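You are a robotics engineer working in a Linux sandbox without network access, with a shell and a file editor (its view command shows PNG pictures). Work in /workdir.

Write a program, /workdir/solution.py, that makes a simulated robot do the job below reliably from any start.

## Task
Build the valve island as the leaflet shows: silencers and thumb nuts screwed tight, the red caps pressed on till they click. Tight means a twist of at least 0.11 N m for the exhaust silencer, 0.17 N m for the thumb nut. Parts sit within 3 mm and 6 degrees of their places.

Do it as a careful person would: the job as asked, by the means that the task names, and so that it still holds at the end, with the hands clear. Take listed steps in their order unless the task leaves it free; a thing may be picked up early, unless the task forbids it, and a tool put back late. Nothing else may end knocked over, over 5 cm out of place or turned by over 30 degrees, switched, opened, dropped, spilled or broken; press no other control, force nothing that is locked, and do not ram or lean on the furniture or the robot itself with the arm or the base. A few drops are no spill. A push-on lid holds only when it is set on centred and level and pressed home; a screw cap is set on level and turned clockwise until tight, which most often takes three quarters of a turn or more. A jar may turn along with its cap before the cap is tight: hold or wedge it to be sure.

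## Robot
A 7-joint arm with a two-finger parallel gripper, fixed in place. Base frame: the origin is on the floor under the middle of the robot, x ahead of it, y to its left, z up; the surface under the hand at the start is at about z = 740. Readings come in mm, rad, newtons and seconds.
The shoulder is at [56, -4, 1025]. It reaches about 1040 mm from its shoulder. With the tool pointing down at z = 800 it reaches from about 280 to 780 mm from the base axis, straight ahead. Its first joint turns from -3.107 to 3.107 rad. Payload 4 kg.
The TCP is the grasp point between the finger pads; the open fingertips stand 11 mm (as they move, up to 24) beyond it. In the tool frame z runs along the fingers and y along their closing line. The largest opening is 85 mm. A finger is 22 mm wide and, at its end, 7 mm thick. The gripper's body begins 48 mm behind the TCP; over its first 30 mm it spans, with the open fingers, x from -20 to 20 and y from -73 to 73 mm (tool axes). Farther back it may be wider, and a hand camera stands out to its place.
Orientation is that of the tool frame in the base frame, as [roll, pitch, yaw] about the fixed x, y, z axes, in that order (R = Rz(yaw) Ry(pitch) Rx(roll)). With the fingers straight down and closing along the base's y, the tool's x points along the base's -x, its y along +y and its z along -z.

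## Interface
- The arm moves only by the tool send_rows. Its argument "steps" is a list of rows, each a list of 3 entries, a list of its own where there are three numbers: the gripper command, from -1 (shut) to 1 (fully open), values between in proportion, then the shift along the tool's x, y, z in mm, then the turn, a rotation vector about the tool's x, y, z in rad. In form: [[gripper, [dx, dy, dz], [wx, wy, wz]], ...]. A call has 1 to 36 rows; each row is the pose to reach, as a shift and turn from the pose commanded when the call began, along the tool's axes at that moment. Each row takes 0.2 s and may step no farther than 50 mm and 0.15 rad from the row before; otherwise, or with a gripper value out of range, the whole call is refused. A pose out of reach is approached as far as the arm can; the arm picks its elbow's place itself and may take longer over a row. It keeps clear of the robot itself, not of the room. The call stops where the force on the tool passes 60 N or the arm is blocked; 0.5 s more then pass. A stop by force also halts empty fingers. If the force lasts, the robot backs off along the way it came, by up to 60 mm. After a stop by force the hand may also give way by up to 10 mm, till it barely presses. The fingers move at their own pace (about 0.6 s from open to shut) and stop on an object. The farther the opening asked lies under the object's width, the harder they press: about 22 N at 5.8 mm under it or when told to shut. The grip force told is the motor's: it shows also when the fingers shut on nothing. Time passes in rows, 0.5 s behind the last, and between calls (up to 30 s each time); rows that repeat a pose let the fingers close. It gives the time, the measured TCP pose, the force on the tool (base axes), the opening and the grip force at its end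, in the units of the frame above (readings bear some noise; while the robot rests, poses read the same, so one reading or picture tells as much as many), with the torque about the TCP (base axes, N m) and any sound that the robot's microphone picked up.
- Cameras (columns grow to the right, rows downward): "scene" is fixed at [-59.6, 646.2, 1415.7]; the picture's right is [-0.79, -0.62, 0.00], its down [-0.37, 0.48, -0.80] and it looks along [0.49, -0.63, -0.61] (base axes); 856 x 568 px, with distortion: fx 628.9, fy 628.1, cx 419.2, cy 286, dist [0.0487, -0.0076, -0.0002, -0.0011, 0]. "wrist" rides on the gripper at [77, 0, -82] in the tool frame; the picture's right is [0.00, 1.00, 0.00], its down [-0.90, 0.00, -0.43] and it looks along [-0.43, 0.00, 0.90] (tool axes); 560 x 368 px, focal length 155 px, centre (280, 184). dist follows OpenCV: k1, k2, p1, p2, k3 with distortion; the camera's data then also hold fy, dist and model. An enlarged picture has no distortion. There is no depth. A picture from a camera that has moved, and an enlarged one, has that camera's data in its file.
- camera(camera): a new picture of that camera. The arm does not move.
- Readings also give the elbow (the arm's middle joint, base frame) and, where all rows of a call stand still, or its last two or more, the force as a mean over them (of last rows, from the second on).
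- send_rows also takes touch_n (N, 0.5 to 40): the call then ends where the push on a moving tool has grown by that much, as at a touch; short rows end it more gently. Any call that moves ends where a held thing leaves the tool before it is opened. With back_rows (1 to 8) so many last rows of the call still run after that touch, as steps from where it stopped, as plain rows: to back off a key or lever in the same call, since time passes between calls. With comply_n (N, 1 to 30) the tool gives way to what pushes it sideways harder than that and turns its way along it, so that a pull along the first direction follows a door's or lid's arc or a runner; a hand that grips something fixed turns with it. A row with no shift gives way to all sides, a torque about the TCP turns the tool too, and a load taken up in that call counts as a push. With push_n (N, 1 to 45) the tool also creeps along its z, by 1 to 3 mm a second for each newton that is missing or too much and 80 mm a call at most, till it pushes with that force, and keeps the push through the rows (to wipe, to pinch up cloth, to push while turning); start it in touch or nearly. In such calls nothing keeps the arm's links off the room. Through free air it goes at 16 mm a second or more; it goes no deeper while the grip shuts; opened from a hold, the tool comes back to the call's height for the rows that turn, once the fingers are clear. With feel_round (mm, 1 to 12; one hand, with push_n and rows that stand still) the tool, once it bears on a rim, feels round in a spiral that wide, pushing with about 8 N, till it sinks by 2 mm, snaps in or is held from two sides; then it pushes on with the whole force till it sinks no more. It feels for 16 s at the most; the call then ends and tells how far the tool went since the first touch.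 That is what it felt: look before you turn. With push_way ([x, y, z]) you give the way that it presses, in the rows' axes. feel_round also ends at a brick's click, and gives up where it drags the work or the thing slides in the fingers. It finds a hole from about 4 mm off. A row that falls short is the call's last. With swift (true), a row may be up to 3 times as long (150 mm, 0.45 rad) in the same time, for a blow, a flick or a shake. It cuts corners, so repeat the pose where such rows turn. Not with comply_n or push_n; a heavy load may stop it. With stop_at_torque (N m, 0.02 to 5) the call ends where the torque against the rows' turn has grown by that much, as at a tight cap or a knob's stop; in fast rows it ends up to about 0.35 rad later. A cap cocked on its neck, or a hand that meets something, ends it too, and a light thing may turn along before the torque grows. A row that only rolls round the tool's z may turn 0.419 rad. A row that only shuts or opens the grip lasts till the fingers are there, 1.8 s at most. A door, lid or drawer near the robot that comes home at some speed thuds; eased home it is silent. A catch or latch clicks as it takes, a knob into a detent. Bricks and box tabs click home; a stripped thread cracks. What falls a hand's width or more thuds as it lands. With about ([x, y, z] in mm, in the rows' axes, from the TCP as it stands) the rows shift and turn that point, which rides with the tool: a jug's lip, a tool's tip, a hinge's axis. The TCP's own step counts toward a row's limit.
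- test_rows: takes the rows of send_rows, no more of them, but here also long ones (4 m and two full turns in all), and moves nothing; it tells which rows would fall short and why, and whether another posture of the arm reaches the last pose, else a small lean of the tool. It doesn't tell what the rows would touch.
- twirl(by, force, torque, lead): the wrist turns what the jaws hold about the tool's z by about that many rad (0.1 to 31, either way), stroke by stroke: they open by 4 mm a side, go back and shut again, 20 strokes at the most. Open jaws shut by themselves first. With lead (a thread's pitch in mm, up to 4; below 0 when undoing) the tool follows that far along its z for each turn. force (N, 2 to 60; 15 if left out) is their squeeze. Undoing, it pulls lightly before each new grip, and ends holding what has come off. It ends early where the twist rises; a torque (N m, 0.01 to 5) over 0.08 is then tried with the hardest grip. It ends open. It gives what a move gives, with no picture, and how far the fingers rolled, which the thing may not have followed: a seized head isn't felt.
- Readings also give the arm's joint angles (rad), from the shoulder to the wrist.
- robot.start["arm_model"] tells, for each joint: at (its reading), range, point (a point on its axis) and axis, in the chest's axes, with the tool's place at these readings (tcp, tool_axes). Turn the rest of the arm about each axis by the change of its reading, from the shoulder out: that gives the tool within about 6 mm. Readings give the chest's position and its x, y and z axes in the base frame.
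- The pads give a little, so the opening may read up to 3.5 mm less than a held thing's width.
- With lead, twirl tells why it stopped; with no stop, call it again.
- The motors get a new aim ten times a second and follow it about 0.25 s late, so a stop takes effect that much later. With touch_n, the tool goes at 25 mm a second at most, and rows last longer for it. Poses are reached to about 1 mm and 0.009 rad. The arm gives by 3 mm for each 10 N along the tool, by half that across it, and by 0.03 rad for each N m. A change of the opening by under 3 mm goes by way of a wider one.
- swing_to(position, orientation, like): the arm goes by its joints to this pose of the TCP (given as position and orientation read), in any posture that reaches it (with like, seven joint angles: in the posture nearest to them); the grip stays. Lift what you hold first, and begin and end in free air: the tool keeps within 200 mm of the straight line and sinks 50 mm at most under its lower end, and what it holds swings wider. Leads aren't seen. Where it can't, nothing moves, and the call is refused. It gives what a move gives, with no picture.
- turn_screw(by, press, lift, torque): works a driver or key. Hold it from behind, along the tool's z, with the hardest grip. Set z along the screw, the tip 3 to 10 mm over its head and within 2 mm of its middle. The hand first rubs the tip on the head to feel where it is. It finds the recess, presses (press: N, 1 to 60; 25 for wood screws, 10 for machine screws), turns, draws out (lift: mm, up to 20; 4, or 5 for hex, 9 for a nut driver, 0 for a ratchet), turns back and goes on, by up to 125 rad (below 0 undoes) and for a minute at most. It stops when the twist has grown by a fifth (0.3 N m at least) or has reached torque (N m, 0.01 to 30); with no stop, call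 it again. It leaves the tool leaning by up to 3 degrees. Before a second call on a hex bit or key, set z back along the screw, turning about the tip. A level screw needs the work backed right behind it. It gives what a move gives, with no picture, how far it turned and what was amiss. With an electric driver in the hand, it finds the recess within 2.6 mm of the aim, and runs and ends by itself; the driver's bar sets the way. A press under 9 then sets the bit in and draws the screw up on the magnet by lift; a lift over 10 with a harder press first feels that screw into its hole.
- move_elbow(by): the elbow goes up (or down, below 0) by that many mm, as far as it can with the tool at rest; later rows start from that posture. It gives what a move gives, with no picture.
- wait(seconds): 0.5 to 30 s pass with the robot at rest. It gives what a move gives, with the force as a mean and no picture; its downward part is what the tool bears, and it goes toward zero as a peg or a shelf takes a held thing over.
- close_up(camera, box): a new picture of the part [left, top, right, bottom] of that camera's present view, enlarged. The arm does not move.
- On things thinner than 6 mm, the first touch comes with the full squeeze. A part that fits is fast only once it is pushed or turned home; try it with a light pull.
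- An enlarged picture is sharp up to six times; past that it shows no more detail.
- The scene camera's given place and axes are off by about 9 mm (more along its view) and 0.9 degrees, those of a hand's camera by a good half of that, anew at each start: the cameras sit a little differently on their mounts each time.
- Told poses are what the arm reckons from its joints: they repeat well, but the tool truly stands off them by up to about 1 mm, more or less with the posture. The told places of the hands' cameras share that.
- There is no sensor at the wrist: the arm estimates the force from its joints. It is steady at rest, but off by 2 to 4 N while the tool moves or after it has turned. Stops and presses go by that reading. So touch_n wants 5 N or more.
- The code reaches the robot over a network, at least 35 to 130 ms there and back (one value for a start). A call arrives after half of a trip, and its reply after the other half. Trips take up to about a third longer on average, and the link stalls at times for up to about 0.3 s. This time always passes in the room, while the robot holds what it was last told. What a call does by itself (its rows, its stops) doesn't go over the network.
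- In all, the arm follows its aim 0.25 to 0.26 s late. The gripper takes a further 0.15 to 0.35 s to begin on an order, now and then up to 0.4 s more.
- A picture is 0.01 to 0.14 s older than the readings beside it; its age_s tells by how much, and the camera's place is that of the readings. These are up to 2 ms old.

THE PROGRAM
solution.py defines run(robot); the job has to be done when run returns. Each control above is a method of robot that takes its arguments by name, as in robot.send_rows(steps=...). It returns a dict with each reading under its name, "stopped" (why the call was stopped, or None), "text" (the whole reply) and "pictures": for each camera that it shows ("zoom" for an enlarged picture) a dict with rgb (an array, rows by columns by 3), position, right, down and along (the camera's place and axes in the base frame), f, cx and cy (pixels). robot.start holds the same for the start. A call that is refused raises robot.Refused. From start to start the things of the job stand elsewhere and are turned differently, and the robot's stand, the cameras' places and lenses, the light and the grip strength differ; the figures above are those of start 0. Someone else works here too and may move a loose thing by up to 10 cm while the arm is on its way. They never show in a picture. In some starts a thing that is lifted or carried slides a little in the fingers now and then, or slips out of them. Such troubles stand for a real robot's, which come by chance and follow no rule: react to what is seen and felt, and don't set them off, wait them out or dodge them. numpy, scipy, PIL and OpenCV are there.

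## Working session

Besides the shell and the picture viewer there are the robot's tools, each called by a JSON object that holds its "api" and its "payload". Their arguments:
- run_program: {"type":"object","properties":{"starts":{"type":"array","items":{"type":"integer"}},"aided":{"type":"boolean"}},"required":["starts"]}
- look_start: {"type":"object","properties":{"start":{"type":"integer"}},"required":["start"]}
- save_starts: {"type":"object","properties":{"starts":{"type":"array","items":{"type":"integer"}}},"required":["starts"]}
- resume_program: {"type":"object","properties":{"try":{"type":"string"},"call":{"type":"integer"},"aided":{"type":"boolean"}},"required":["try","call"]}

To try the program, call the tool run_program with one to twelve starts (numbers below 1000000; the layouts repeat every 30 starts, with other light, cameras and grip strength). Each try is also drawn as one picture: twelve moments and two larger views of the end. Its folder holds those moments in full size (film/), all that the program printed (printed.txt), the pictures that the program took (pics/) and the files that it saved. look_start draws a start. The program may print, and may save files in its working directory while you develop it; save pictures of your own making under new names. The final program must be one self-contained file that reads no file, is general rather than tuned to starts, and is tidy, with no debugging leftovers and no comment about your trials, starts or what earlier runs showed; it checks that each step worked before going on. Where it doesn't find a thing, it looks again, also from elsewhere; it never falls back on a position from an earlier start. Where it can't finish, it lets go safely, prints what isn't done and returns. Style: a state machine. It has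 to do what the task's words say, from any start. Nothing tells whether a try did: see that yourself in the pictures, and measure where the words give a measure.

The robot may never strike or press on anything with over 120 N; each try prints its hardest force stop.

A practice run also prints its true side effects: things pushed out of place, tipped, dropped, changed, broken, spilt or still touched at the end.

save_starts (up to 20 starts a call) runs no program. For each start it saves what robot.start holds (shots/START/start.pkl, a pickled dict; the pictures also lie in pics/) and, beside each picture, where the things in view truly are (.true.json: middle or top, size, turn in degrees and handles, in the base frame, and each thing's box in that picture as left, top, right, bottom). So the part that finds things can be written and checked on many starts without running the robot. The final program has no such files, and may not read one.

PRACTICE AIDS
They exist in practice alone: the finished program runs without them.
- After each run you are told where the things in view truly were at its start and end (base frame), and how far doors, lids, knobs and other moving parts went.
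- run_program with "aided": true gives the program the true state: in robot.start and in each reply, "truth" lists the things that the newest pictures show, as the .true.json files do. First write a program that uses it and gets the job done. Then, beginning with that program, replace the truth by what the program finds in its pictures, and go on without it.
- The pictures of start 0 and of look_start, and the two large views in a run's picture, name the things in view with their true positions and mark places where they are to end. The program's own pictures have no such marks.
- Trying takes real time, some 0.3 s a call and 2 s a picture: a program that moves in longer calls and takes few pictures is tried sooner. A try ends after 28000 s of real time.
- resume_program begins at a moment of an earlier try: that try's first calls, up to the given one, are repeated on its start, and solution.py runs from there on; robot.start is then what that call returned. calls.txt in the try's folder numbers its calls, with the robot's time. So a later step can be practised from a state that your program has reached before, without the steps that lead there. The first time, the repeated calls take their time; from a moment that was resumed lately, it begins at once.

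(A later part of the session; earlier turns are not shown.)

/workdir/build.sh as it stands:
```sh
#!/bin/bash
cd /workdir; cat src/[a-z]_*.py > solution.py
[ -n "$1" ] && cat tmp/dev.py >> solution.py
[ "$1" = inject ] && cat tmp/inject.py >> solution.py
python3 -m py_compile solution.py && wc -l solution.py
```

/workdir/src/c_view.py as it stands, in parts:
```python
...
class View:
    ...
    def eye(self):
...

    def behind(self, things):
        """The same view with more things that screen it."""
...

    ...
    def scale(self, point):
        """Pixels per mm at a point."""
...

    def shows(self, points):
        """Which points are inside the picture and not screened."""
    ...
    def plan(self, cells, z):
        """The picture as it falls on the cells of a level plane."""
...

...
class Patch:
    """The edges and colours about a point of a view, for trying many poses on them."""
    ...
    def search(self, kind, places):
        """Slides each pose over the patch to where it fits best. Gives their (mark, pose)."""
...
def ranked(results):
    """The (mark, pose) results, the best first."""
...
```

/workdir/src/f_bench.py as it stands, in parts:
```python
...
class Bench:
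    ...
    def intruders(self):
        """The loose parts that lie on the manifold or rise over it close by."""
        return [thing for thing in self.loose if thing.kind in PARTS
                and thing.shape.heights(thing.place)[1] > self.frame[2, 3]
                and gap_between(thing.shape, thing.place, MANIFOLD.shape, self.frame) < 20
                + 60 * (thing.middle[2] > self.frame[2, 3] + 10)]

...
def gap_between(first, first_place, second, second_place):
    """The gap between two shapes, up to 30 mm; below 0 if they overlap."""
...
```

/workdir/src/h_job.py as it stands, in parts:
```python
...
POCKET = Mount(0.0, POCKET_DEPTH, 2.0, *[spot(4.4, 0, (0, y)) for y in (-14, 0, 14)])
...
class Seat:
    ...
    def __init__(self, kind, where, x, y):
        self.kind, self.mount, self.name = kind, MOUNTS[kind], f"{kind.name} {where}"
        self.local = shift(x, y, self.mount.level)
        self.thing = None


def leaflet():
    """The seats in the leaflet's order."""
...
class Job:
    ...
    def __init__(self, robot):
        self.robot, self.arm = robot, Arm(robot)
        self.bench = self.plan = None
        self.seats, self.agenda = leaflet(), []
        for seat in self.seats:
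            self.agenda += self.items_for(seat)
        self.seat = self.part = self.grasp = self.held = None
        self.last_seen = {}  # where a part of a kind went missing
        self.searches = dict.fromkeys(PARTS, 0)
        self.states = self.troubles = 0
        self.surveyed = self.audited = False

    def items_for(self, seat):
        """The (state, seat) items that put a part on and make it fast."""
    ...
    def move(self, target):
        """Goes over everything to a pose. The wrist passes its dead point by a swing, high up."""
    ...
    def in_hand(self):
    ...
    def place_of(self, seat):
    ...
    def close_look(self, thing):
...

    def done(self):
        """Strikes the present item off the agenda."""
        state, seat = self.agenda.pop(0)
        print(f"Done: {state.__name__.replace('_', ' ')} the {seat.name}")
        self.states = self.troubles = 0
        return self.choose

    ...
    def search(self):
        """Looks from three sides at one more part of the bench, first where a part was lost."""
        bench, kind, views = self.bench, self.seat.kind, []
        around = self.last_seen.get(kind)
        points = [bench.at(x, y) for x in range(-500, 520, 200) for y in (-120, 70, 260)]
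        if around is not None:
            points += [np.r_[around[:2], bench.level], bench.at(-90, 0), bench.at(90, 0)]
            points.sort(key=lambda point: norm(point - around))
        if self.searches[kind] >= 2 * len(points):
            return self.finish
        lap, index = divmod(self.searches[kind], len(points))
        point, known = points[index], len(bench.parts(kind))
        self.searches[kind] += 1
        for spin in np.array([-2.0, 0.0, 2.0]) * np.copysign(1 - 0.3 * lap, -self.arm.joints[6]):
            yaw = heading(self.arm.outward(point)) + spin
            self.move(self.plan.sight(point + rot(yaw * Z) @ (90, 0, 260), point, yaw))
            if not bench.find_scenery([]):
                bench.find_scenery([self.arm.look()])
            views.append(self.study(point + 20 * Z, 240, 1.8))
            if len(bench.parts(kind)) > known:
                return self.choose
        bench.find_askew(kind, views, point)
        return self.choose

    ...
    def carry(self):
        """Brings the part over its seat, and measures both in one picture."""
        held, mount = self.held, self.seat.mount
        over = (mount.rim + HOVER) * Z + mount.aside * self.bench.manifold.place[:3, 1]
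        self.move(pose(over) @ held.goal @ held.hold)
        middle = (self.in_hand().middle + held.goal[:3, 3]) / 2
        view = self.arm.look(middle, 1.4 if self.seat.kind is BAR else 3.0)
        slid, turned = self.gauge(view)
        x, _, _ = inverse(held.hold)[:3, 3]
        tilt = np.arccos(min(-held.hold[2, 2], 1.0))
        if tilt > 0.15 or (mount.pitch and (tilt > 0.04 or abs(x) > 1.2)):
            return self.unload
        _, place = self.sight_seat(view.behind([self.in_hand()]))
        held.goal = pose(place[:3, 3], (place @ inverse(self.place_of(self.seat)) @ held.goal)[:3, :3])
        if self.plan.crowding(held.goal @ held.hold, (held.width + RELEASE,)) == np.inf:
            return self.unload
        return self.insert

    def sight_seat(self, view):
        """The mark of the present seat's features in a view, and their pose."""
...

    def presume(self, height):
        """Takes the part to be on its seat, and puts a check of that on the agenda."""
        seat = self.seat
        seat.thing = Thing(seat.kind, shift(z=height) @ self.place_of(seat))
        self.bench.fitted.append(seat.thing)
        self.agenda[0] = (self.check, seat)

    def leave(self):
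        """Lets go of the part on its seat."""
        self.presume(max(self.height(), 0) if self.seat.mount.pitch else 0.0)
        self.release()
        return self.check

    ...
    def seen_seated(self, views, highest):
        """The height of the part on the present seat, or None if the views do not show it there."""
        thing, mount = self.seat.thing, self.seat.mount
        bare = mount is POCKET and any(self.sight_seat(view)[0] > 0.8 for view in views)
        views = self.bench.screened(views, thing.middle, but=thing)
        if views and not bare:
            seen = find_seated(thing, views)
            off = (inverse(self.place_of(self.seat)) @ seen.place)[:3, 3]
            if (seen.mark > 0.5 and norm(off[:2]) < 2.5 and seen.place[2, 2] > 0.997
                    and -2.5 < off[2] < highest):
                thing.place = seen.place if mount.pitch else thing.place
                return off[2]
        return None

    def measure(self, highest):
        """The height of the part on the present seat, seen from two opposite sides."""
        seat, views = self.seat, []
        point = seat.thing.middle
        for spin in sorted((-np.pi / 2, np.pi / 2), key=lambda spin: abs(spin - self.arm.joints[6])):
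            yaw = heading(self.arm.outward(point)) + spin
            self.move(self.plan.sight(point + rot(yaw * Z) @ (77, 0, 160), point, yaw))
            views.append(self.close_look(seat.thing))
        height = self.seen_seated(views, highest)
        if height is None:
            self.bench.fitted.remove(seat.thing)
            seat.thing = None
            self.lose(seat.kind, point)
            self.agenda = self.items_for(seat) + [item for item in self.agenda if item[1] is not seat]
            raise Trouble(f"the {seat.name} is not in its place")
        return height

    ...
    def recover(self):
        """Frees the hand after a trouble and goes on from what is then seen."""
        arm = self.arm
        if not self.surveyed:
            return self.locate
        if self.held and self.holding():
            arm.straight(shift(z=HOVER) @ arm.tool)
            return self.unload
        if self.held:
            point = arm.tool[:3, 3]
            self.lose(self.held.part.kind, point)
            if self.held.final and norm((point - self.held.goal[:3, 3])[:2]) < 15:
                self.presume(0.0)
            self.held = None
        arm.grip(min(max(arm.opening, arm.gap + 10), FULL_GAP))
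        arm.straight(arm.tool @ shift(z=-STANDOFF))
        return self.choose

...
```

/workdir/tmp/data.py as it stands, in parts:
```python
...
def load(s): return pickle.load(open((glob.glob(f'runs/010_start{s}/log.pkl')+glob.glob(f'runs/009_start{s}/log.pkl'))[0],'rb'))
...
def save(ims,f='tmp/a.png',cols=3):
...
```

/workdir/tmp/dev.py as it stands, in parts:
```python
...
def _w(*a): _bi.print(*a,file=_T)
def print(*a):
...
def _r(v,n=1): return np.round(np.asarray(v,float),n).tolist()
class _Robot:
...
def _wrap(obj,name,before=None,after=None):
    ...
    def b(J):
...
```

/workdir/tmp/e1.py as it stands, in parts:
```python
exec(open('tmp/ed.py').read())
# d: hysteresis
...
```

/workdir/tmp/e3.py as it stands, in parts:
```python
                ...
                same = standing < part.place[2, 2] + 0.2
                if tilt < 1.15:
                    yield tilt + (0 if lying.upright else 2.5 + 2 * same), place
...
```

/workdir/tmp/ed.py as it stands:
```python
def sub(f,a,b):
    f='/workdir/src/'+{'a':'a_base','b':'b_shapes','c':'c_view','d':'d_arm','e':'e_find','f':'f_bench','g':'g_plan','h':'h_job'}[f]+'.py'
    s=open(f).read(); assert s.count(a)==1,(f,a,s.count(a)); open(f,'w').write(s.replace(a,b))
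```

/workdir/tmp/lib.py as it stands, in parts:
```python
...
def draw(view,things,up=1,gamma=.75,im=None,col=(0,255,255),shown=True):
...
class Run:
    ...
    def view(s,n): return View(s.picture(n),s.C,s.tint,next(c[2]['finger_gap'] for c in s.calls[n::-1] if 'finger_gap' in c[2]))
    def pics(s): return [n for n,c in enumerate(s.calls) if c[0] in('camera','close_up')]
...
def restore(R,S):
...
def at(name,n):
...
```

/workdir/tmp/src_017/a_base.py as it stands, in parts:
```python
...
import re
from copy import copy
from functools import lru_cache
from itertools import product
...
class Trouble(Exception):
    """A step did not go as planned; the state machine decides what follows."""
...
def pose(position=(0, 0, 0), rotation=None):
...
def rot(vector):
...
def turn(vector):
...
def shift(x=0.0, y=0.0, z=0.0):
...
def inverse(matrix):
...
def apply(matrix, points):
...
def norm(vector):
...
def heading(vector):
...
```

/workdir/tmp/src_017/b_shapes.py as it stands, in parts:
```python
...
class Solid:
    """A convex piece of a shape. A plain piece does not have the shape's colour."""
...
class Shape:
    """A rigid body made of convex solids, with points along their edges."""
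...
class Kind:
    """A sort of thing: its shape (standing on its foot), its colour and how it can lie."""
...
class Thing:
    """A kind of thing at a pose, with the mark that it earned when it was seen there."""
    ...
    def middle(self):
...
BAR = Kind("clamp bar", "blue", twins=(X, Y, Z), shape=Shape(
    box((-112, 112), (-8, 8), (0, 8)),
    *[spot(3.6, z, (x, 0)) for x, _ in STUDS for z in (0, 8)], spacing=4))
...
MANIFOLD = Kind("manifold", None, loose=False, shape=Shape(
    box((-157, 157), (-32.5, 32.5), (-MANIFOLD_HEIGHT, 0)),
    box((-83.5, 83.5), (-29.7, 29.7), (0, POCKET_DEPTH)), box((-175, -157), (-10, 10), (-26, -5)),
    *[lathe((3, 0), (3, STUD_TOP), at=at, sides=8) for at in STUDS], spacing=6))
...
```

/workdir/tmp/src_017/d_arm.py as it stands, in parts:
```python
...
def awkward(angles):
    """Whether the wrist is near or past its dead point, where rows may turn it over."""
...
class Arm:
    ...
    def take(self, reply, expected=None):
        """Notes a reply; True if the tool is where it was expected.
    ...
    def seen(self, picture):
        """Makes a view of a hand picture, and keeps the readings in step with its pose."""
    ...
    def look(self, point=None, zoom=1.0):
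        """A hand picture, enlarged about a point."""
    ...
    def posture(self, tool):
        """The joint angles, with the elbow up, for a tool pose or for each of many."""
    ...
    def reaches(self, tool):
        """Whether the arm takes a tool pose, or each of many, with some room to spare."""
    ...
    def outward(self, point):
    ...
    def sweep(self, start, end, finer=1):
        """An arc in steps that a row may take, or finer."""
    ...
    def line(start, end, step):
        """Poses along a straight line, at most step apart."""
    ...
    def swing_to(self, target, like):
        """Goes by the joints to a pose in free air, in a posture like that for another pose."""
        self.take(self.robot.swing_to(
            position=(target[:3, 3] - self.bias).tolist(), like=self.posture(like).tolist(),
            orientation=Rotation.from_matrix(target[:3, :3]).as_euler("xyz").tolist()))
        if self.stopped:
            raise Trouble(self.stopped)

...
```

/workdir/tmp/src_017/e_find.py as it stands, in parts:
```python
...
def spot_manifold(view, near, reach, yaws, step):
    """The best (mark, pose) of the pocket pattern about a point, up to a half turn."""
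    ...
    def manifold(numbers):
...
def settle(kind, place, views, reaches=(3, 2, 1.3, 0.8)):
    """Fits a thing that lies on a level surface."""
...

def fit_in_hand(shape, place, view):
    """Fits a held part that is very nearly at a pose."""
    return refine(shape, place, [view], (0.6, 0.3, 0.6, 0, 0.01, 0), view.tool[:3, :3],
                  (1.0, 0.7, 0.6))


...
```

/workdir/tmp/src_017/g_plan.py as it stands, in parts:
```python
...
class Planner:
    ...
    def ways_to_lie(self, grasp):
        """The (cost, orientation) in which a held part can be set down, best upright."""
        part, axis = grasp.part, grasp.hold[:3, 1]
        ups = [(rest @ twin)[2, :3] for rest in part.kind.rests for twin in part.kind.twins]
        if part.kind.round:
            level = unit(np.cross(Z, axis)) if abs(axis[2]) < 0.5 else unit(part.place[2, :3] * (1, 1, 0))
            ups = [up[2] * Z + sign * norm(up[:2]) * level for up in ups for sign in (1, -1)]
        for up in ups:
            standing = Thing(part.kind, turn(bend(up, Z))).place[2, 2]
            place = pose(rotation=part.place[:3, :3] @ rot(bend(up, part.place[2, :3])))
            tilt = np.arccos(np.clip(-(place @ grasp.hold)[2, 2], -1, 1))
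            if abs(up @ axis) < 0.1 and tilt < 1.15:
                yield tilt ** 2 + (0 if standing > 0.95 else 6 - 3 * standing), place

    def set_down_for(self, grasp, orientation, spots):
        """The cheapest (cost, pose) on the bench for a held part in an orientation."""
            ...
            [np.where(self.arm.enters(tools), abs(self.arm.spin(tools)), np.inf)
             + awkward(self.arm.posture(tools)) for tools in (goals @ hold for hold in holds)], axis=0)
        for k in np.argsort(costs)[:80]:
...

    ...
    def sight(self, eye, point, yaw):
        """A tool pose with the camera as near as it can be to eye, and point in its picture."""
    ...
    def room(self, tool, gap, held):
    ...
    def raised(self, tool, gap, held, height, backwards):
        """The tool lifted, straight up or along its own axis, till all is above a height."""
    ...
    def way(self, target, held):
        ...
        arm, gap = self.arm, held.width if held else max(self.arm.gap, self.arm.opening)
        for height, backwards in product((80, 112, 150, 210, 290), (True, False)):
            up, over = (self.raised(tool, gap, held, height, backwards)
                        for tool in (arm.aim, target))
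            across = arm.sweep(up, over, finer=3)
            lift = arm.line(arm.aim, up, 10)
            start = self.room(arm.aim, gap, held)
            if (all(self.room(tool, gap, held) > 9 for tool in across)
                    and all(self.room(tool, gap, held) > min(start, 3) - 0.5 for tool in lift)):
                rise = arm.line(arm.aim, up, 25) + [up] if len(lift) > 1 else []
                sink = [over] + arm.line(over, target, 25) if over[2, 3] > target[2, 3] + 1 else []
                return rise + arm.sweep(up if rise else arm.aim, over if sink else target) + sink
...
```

```bash
cd /workdir; export OMP_NUM_THREADS=1; cat > tmp/e2.py <<'E'
exec(open('tmp/ed.py').read())
# b
sub('g','''        for height, backwards in product((80, 112, 150, 210, 290), (True, False)):
            up, over = (self.raised(tool, gap, held, height, backwards)
                        for tool in (arm.aim, target))
            across = arm.sweep(up, over, finer=3)
            lift = arm.line(arm.aim, up, 10)
            start = self.room(arm.aim, gap, held)
            if (all(self.room(tool, gap, held) > 9 for tool in across)
                    and all(self.room(tool, gap, held) > min(start, 3) - 0.5 for tool in lift)):
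                rise = arm.line(arm.aim, up, 25) + [up] if len(lift) > 1 else []
                sink''','''
        def open_above(low, high):
            least = min(self.room(low, gap, held), 3) - 0.5
            return all(self.room(tool, gap, held) > least for tool in arm.line(low, high, 10))

        for strict, height, backwards in product((1, 0), (80, 112, 150, 210, 290), (True, False)):
            up, over = (self.raised(tool, gap, held, height, backwards)
                        for tool in (arm.aim, target))
            if strict and not (all(arm.reaches(high) or not arm.reaches(low)
                                   for low, high in ((arm.aim, up), (target, over)))
                               and open_above(target, over)):
                continue
            if open_above(arm.aim, up) and all(self.room(tool, gap, held) > 9
                                               for tool in arm.sweep(up, over, finer=3)):
                rise = arm.line(arm.aim, up, 25) + [up] if up[2, 3] > arm.aim[2, 3] + 8 else []
                sink''')
# e
sub('g','''             + awkward(self.arm.posture(tools)) for tools in (goals @ hold for hold in holds)], axis=0)''',
'''             + 3 * awkward(self.arm.posture(tools))
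             for tools in (goals @ hold for hold in holds)], axis=0)''')
sub('d','''        """Goes by the joints to a pose in free air, in a posture like that for another pose."""
        self.take(self.robot.swing_to(
            position=(target[:3, 3] - self.bias).tolist(), like=self.posture(like).tolist(),
            orientation=Rotation.from_matrix(target[:3, :3]).as_euler("xyz").tolist()))
''','''        """Goes by the joints, if it can, to a pose in free air, in the posture for another pose."""
        with suppress(self.robot.Refused):
            self.take(self.robot.swing_to(
                position=(target[:3, 3] - self.bias).tolist(), like=self.posture(like).tolist(),
                orientation=Rotation.from_matrix(target[:3, :3]).as_euler("xyz").tolist()))
''')
sub('a','from copy import copy\n','from contextlib import suppress\nfrom copy import copy\n')
# f
sub('g','''        for up in ups:
            standing''','''        ups = [up for up in ups if abs(up @ axis) < 0.1]
        if part.kind is BAR and abs(axis[2]) > 0.9:  # held on edge: let go at a lean, it falls flat
            ups = [rot(lean * X) @ np.round(part.place[2, :3]) for lean in (-0.62, 0.62)]
        for up in ups:
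            standing''')
sub('g','''            if abs(up @ axis) < 0.1 and tilt < 1.15:''','''            if tilt < 1.15:''')
# c
sub('e','''def fit_in_hand(''','''def find_island(manifold, fitted, views):
    """The pose of the manifold with the parts on it, which may have been pushed, or None."""
    place, back = manifold.place, inverse(manifold.place)
    island = Kind("island", None, loose=False, shape=Shape(
        *manifold.shape.solids, *[Solid(apply(back @ thing.place, solid.corners))
                                  for thing in fitted for solid in thing.shape.solids], spacing=5))
    patch = Patch(views[0], manifold.middle, island.shape.radius, 110)
    far = ranked(patch.search(island, [place @ turn(yaw * Z) for yaw in np.arange(-0.5, 0.5, 0.025)]))
    starts = [place @ shift(y=y) @ turn(yaw * Z) for y, yaw in product((0, -5, 5), (0, -0.025, 0.025))]
    best = max((settle(island, start, views, (3, 2, 1.3, 0.8, 0.4, 0.25))
                for start in starts + [start for _, start in far[:4]]), key=lambda seen: seen.mark)
    return best.place if best.mark > 0.5 else None


def fit_in_hand(''')
sub('f','''gap_between(thing.shape, thing.place, MANIFOLD.shape, self.frame) < 20
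                + 60 * (thing.middle[2] > self.frame[2, 3] + 10)]''','''gap_between(thing.shape, thing.place, MANIFOLD.shape, self.manifold.place)
                < 20 + 60 * (thing.middle[2] > self.frame[2, 3] + 10)]''')
sub('h','''        self.surveyed = self.audited = False
''','''        self.surveyed = self.audited = self.aligned = False
''')
sub('h','''    def done(self):
''','''    def circle(self, point, spins, eye):
        """Takes the camera to one side of a point after another, and yields at each."""
        for spin in sorted(spins, key=lambda spin: -spin * self.arm.joints[6]):
            yaw = heading(self.arm.outward(point)) + spin
            self.move(self.plan.sight(point + rot(yaw * Z) @ eye, point, yaw))
            yield

    def realign(self):
        """Measures anew where the manifold stands, and moves all that belongs to it along."""
        bench, point, self.aligned = self.bench, self.bench.manifold.middle, True
        views = [self.arm.look(point, 1.3).behind([self.in_hand()] if self.held else [])
                 for _ in self.circle(point, (-2, 0, 2), (60, 0, 260))]
        place = find_island(bench.manifold, bench.fitted, views)
        if place is None:
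            raise Trouble("the manifold does not show")
        if self.held and self.held.final:
            self.held.goal = place @ inverse(bench.manifold.place) @ self.held.goal
        bench.manifold.place = place
        for seat in self.seats:
            if seat.thing:
                seat.thing.place = self.place_of(seat) @ shift(
                    z=seat.thing.place[2, 3] - self.place_of(seat)[2, 3])

    def done(self):
''')
sub('h','''        self.states = self.troubles = 0
        return self.choose

    def lose''','''        self.states, self.troubles, self.aligned = 0, 0, False
        return self.choose

    def lose''')
sub('h','''        for spin in np.array([-2.0, 0.0, 2.0]) * np.copysign(1 - 0.3 * lap, -self.arm.joints[6]):
            yaw = heading(self.arm.outward(point)) + spin
            self.move(self.plan.sight(point + rot(yaw * Z) @ (90, 0, 260), point, yaw))
''','''        for _ in self.circle(point, np.array([-2, 0, 2]) * (1 - 0.3 * lap), (90, 0, 260)):
''')
sub('h','''        _, place = self.sight_seat(view.behind([self.in_hand()]))
''','''        mark, place = self.sight_seat(view.behind([self.in_hand()]))
        if not self.aligned and (mark < 0.4 or norm((place - self.place_of(self.seat))[:3, 3]) > 1.5):
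            self.realign()
            return self.carry
''')
sub('h','''        seat, views = self.seat, []
        point = seat.thing.middle
        for spin in sorted((-np.pi / 2, np.pi / 2), key=lambda spin: abs(spin - self.arm.joints[6])):
            yaw = heading(self.arm.outward(point)) + spin
            self.move(self.plan.sight(point + rot(yaw * Z) @ (77, 0, 160), point, yaw))
            views.append(self.close_look(seat.thing))
        height = self.seen_seated(views, highest)
''','''        seat, point = self.seat, self.seat.thing.middle
        height = self.seen_seated([self.close_look(seat.thing) for _ in self.circle(
            point, (-np.pi / 2, np.pi / 2), (77, 0, 160))], highest)
        if height is None and not self.aligned:
            self.realign()
            return self.measure(highest)
''')
sub('h','''        if not self.surveyed:
            return self.locate
''','''        if not self.surveyed:
            return self.locate
        self.aligned = False
''')
# a
sub('h','''        self.thing = None


def leaflet''','''        self.thing, self.felt = None, False


def leaflet''')
sub('h','''    def presume(self, height):
        """Takes the part to be on its seat, and puts a check of that on the agenda."""
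        seat = self.seat
        seat.thing = Thing(seat.kind, shift(z=height) @ self.place_of(seat))
''','''    def presume(self, height, felt):
        """Takes the part to be on its seat, and puts a check of that on the agenda."""
        seat = self.seat
        seat.thing, seat.felt = Thing(seat.kind, shift(z=height) @ self.place_of(seat)), felt
''')
sub('h','''self.presume(max(self.height(), 0) if self.seat.mount.pitch else 0.0)''','''self.presume(max(self.height(), 0) if self.seat.mount.pitch else 0.0, felt=True)''')
sub('h','''self.presume(0.0)''','''self.presume(0.0, felt=False)''')
sub('h','''            if (seen.mark > 0.5 and norm(off[:2]) < 2.5 and seen.place[2, 2] > 0.997
''','''            least = 0.7 if mount is POCKET and not self.seat.felt else 0.5
            if (seen.mark > least and norm(off[:2]) < 2.5 and seen.place[2, 2] > 0.997
''')
E
python3 tmp/e2.py; cat >> tmp/dev.py <<'E'
_wrap(None,'find_island',after=lambda o,m,f,v:_w('  ISLAND',None if o is None else (_r((inverse(m.place)@o)[:2,3],2),'%.2f deg'%np.degrees(heading((inverse(m.place)@o)[:,0])))))
E
./build.sh dev; cat > tmp/t9.py <<'E'
exec(open('tmp/lib.py').read())
for name,n,ps in (('017_start16',544,(548,551,554)),('017_start15',290,None),('014_start3',20,(23,))):
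    R,J=at(name,n); b=J.bench
    ps=ps or [p for p in R.pics() if p>=293][:3]
    V=[R.view(p) for p in ps]; P=b.manifold.place
    for d in (np.eye(4),shift(40,-60)@turn(.2*Z),shift(-90,20)@turn(-.1*Z),shift(8,8)):
        c=P@d@inverse(P); t=time.time()
        o=find_island(Thing(MANIFOLD,c@P),[Thing(x.kind,c@x.place) for x in b.fitted],V)
        print(name,None if o is None else (np.round((inverse(P)@o)[:2,3],2),np.round(np.degrees(heading((inverse(P)@o)[:,0])),2)),'%.1f s'%(time.time()-t))
E
python3 tmp/t9.py
```

```text
2231 solution.py
017_start16 (array([-0.16, -0.16]), np.float64(0.01)) 8.5 s
017_start16 None 8.6 s
017_start16 None 8.8 s
017_start16 None 8.5 s
017_start15 (array([-0.26, -3.11]), np.float64(1.3)) 1.9 s
017_start15 None 2.1 s
017_start15 None 2.0 s
017_start15 None 2.0 s
014_start3 (array([-0.14, -0.59]), np.float64(0.02)) 0.3 s
014_start3 None 0.3 s
014_start3 None 0.3 s
014_start3 (array([-0.13, -0.6 ]), np.float64(0.02)) 0.3 s
```

```bash
cd /workdir; export OMP_NUM_THREADS=1; cat > tmp/t9.py <<'E'
exec(open('tmp/lib.py').read())
ims=[]
for name,n,ps in (('017_start16',544,(548,551,554)),('017_start15',290,None),('014_start3',20,(23,))):
    R,J=at(name,n); b=J.bench
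    ps=ps or [p for p in R.pics() if p>=293][:3]
    V=[R.view(p) for p in ps]; P=b.manifold.place; back=inverse(P)
    island = Kind("island", None, loose=False, shape=Shape(*MANIFOLD.shape.solids, *[Solid(apply(back @ thing.place, solid.corners)) for thing in b.fitted for solid in thing.shape.solids], spacing=5))
    for d in (shift(40,-60)@turn(.2*Z),shift(8,8)):
        place=P@d
        patch = Patch(V[0], apply(place,island.shape.middle), island.shape.radius, 110)
        far = ranked(patch.search(island, [place @ turn(yaw * Z) for yaw in np.arange(-0.5, 0.5, 0.025)]))
        print(name,[(round(float(m),2),np.round((back@o)[:2,3]).tolist(),round(float(np.degrees(heading((back@o)[:,0]))),1)) for m,o in far[:4]])
        ims.append(draw(patch.view,[(island.shape,far[0][1])],up=3,shown=False))
save(ims,cols=3)
E
python3 tmp/t9.py
```

```text
017_start16 [(0.23, [41.0, 19.0], -7.2), (0.23, [46.0, 20.0], -5.7), (0.22, [46.0, 20.0], -4.3), (0.22, [41.0, 19.0], -8.6)]
017_start16 [(0.2, [104.0, -16.0], -18.6), (0.2, [105.0, -21.0], -17.2), (0.2, [104.0, -16.0], -20.1), (0.19, [113.0, -3.0], -14.3)]
017_start15 [(0.28, [41.0, 52.0], 12.9), (0.27, [36.0, 55.0], 11.5), (0.26, [41.0, 52.0], 14.3), (0.26, [51.0, 21.0], 24.4)]
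017_start15 [(0.29, [-0.0, -24.0], 7.2), (0.28, [-0.0, -24.0], 5.7), (0.27, [-0.0, -24.0], 8.6), (0.26, [-4.0, -17.0], 4.3)]
014_start3 [(0.35, [17.0, 14.0], -10.0), (0.35, [12.0, 19.0], 0.0), (0.35, [12.0, 19.0], -1.4), (0.34, [12.0, 19.0], -2.9)]
014_start3 [(0.4, [3.0, -3.0], 0.0), (0.39, [3.0, -3.0], -1.4), (0.38, [3.0, -3.0], 1.4), (0.37, [3.0, -3.0], -2.9)]
```

View /workdir/tmp/a.png

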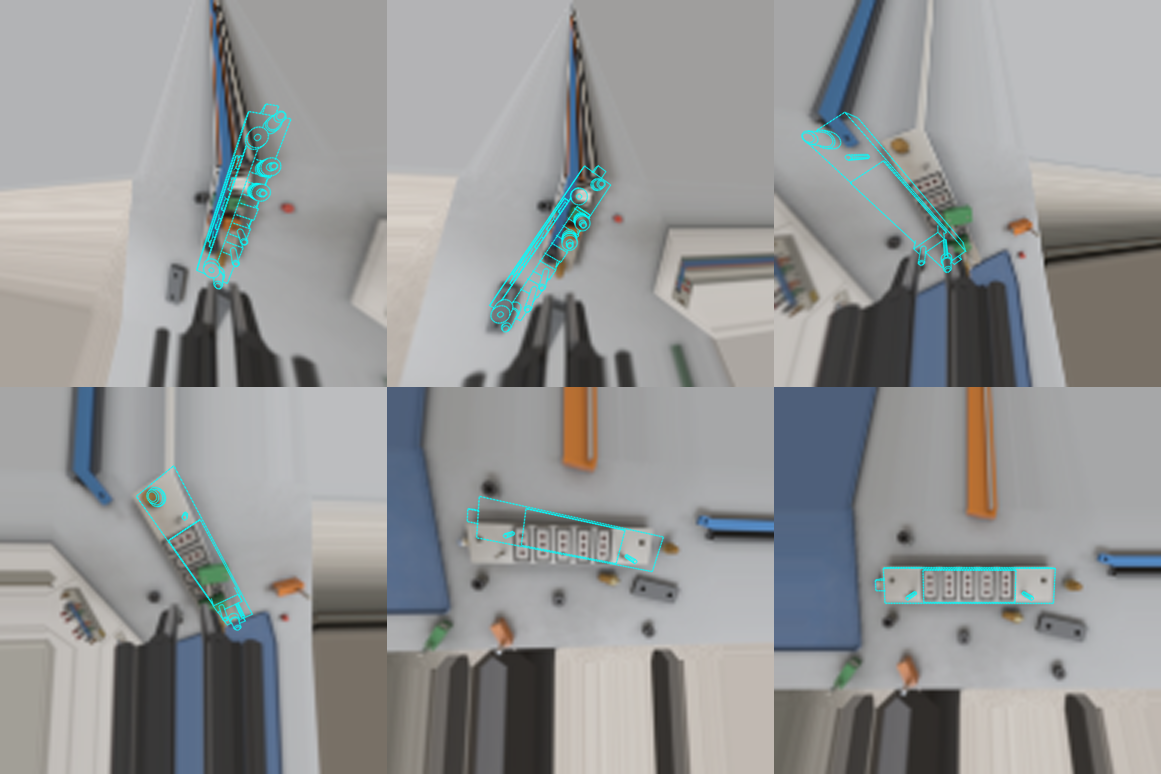

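```bash
cd /workdir; export OMP_NUM_THREADS=1; cat > tmp/t9.py <<'E'
exec(open('tmp/lib.py').read())
import sys
for name in sys.argv[1:]:
    R=Run(name); S=pickle.load(open(R.dir+'/snaps.pkl','rb')); last=-99
    for n in R.pics():
        if n<20 or n-last<45: continue
        k=max(k for k in S if k<=n); J=restore(R,S[k]); b=J.bench
        v=R.view(n); P=b.manifold.place
        sh=v.shows(apply(P,MANIFOLD.shape.points)).mean()
        if sh<0.65 or v.scale(b.manifold.middle)<0.85: continue
        last=n
        m,o=spot_manifold(v,P[:3,3]+(30,-40,0),120,heading(P[:,0])+np.arange(-.5,.5,.04),2.0); o=inverse(P)@o
        print(name,n,len(b.fitted),'%.2f'%m,np.round(o[:2,3]),'%.1f'%np.degrees(heading(o[:,0])),flush=True)
E
python3 tmp/t9.py 017_start15 017_start2 & python3 tmp/t9.py 017_start16 014_start3 > tmp/o2.txt; wait; cat tmp/o2.txt
```

```text
017_start15 25 0 0.79 [0. 0.] -1.1
017_start15 195 2 0.58 [-0. -3.] 1.1
017_start15 293 3 0.63 [-0. -3.] 1.1
017_start15 356 3 0.74 [-0. -3.] 1.1
017_start2 24 0 0.79 [0. 0.] 1.1
017_start2 216 7 0.14 [127.  10.] -1.1
017_start2 386 11 0.16 [ 66. -64.] -1.1
017_start2 460 13 0.19 [35. -2.] -1.1
017_start2 505 15 0.22 [ 2. 55.] -1.1
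017_start16 23 0 0.80 [0. 0.] 1.1
017_start16 95 1 0.63 [0. 0.] -1.1
017_start16 161 4 0.41 [0. 0.] 1.1
017_start16 243 7 0.14 [69. 10.] -1.1
017_start16 440 11 0.21 [34.  0.] -1.1
017_start16 546 12 0.18 [0. 0.] 1.1
017_start16 592 12 0.18 [-68. -57.] 1.1
017_start16 640 12 0.23 [0. 0.] 1.1
017_start16 687 12 0.18 [-68. -57.] 1.1
017_start16 735 12 0.22 [0. 0.] 1.1
014_start3 23 0 0.80 [0. 0.] -1.1
014_start3 77 1 0.69 [0. 0.] -1.1
014_start3 355 10 0.18 [ 1. -1.] 1.1
014_start3 463 14 0.21 [-1. 55.] -1.1
014_start3 510 17 0.21 [-1. 55.] 1.1
```

```bash
cd /workdir; export OMP_NUM_THREADS=1; cat > tmp/e2.py <<'E'
exec(open('tmp/ed.py').read())
sub('e','''    patch = Patch(views[0], manifold.middle, island.shape.radius, 110)
    far = ranked(patch.search(island, [place @ turn(yaw * Z) for yaw in np.arange(-0.5, 0.5, 0.025)]))
    starts = [place @ shift(y=y) @ turn(yaw * Z) for y, yaw in product((0, -5, 5), (0, -0.025, 0.025))]
    best = max((settle(island, start, views, (3, 2, 1.3, 0.8, 0.4, 0.25))
                for start in starts + [start for _, start in far[:4]]), key=lambda seen: seen.mark)
''','''    yaws = heading(place[:, 0]) + np.arange(-0.5, 0.5, 0.025)
    starts = [spot_manifold(view, place[:3, 3], 120, yaws, 2.0)[1] for view in views] + [
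        place @ shift(y=y) @ turn(yaw * Z) for y, yaw in product((0, -5, 5), (0, -0.025, 0.025))]
    best = max((settle(island, start, views, (3, 2, 1.3, 0.8, 0.4, 0.25)) for start in starts),
               key=lambda seen: seen.mark)
''')
E
python3 tmp/e2.py; ./build.sh dev; cat > tmp/t9.py <<'E'
exec(open('tmp/lib.py').read())
for name,n,ps in (('017_start16',544,(548,551,554)),('017_start15',290,None),('014_start3',20,(23,))):
    R,J=at(name,n); b=J.bench
    ps=ps or [p for p in R.pics() if p>=293][:3]
    V=[R.view(p) for p in ps]; P=b.manifold.place
    for d in (np.eye(4),shift(40,-60)@turn(.2*Z),shift(8,8)):
        c=P@d@inverse(P); t=time.time()
        o=find_island(Thing(MANIFOLD,c@P),[Thing(x.kind,c@x.place) for x in b.fitted],V)
        print(name,None if o is None else (np.round((inverse(P)@o)[:2,3],2),np.round(np.degrees(heading((inverse(P)@o)[:,0])),2)),'%.1f s'%(time.time()-t))
E
python3 tmp/t9.py; cat tmp/t5.py | head -50
```

```text
2231 solution.py
017_start16 (array([-0.16, -0.16]), np.float64(0.01)) 10.0 s
017_start16 (array([-0.16, -0.17]), np.float64(0.01)) 8.7 s
017_start16 (array([-0.16, -0.16]), np.float64(0.01)) 7.8 s
017_start15 (array([-0.26, -3.11]), np.float64(1.3)) 2.6 s
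017_start15 (array([-0.26, -3.11]), np.float64(1.3)) 2.9 s
017_start15 (array([-0.26, -3.11]), np.float64(1.3)) 3.1 s
014_start3 (array([-0.14, -0.59]), np.float64(0.02)) 0.7 s
014_start3 (array([-0.13, -0.6 ]), np.float64(0.02)) 0.6 s
014_start3 (array([-0.14, -0.59]), np.float64(0.02)) 0.5 s
exec(open('tmp/lib.py').read())
import sys,collections
seed=int(sys.argv[1]); N=int(sys.argv[2]); rng=np.random.default_rng(seed); res=collections.Counter()
names=[f'014_start{s}' for s in (0,2,3,6,7,8,9,10,11,12)]
KK=[GREEN,GREEN,SILENCER,NUT,COIL,CAP,NUT,CAP,BLOCK]
if len(sys.argv)>3: KK=[globals()[k] for k in sys.argv[3].split(',')]
for it in range(N):
    nm=names[rng.integers(10)]; R,J=at(nm,32); b=J.bench; kind=KK[rng.integers(len(KK))]
    b.loose=[t for t in b.loose if t.mark>.7 or t.kind is REST]
    rest=kind.rests[rng.integers(len(kind.rests))]
    for _ in range(999):
        p=b.at(rng.uniform(-520,330),rng.uniform(-165,230)); 
        P=shift(p[0],p[1],b.floor(p))@turn(rng.uniform(0,6.3)*Z)@rest
        if b.clearances(kind.shape,shift(z=1)@P).min()>(0.5 if b.floor(p)>b.level else 12) and 250<norm(p[:2])<790 and b.clearances(kind.shape,shift(z=9)@P).min()>8: break
    part=Thing(kind,P); b.loose.append(part); seat=next(s for s in J.seats if s.kind is kind); log=[]; t0=time.time(); ok=False
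    for step in range(5):
        log.append('%s up%.1f top%.0f r%.0f'%(loc(J,part.place)[:2,3].round(0),part.place[2,2],np.degrees(wrap(heading(part.place[:,2])-heading(J.arm.outward(part.middle)))),norm(J.arm.outward(part.middle))))
        if J.plan.direct(part,J.place_of(seat)): ok=True; break
        g=J.plan.restage(part)
        if not g: break
        log[-1]+=' t%.0f/%.0f'%(np.degrees(np.arccos(min(1,-g.tool[2,2]))),np.degrees(np.arccos(min(1,-(g.goal@g.hold)[2,2]))))
        fall=kind.shape.heights(g.goal)[0]-b.level; b.loose.remove(part); part=Thing(kind,shift(z=-fall)@g.goal); b.loose.append(part)
    res[kind.name,step if ok else 'FAIL']+=1
    if not ok or step>2 or time.time()-t0>8: print(it,nm,kind.name,'OK' if ok else 'FAIL','%.1fs'%(time.time()-t0),' | '.join(log),flush=True)
print(sorted(res.items(),key=str))
```

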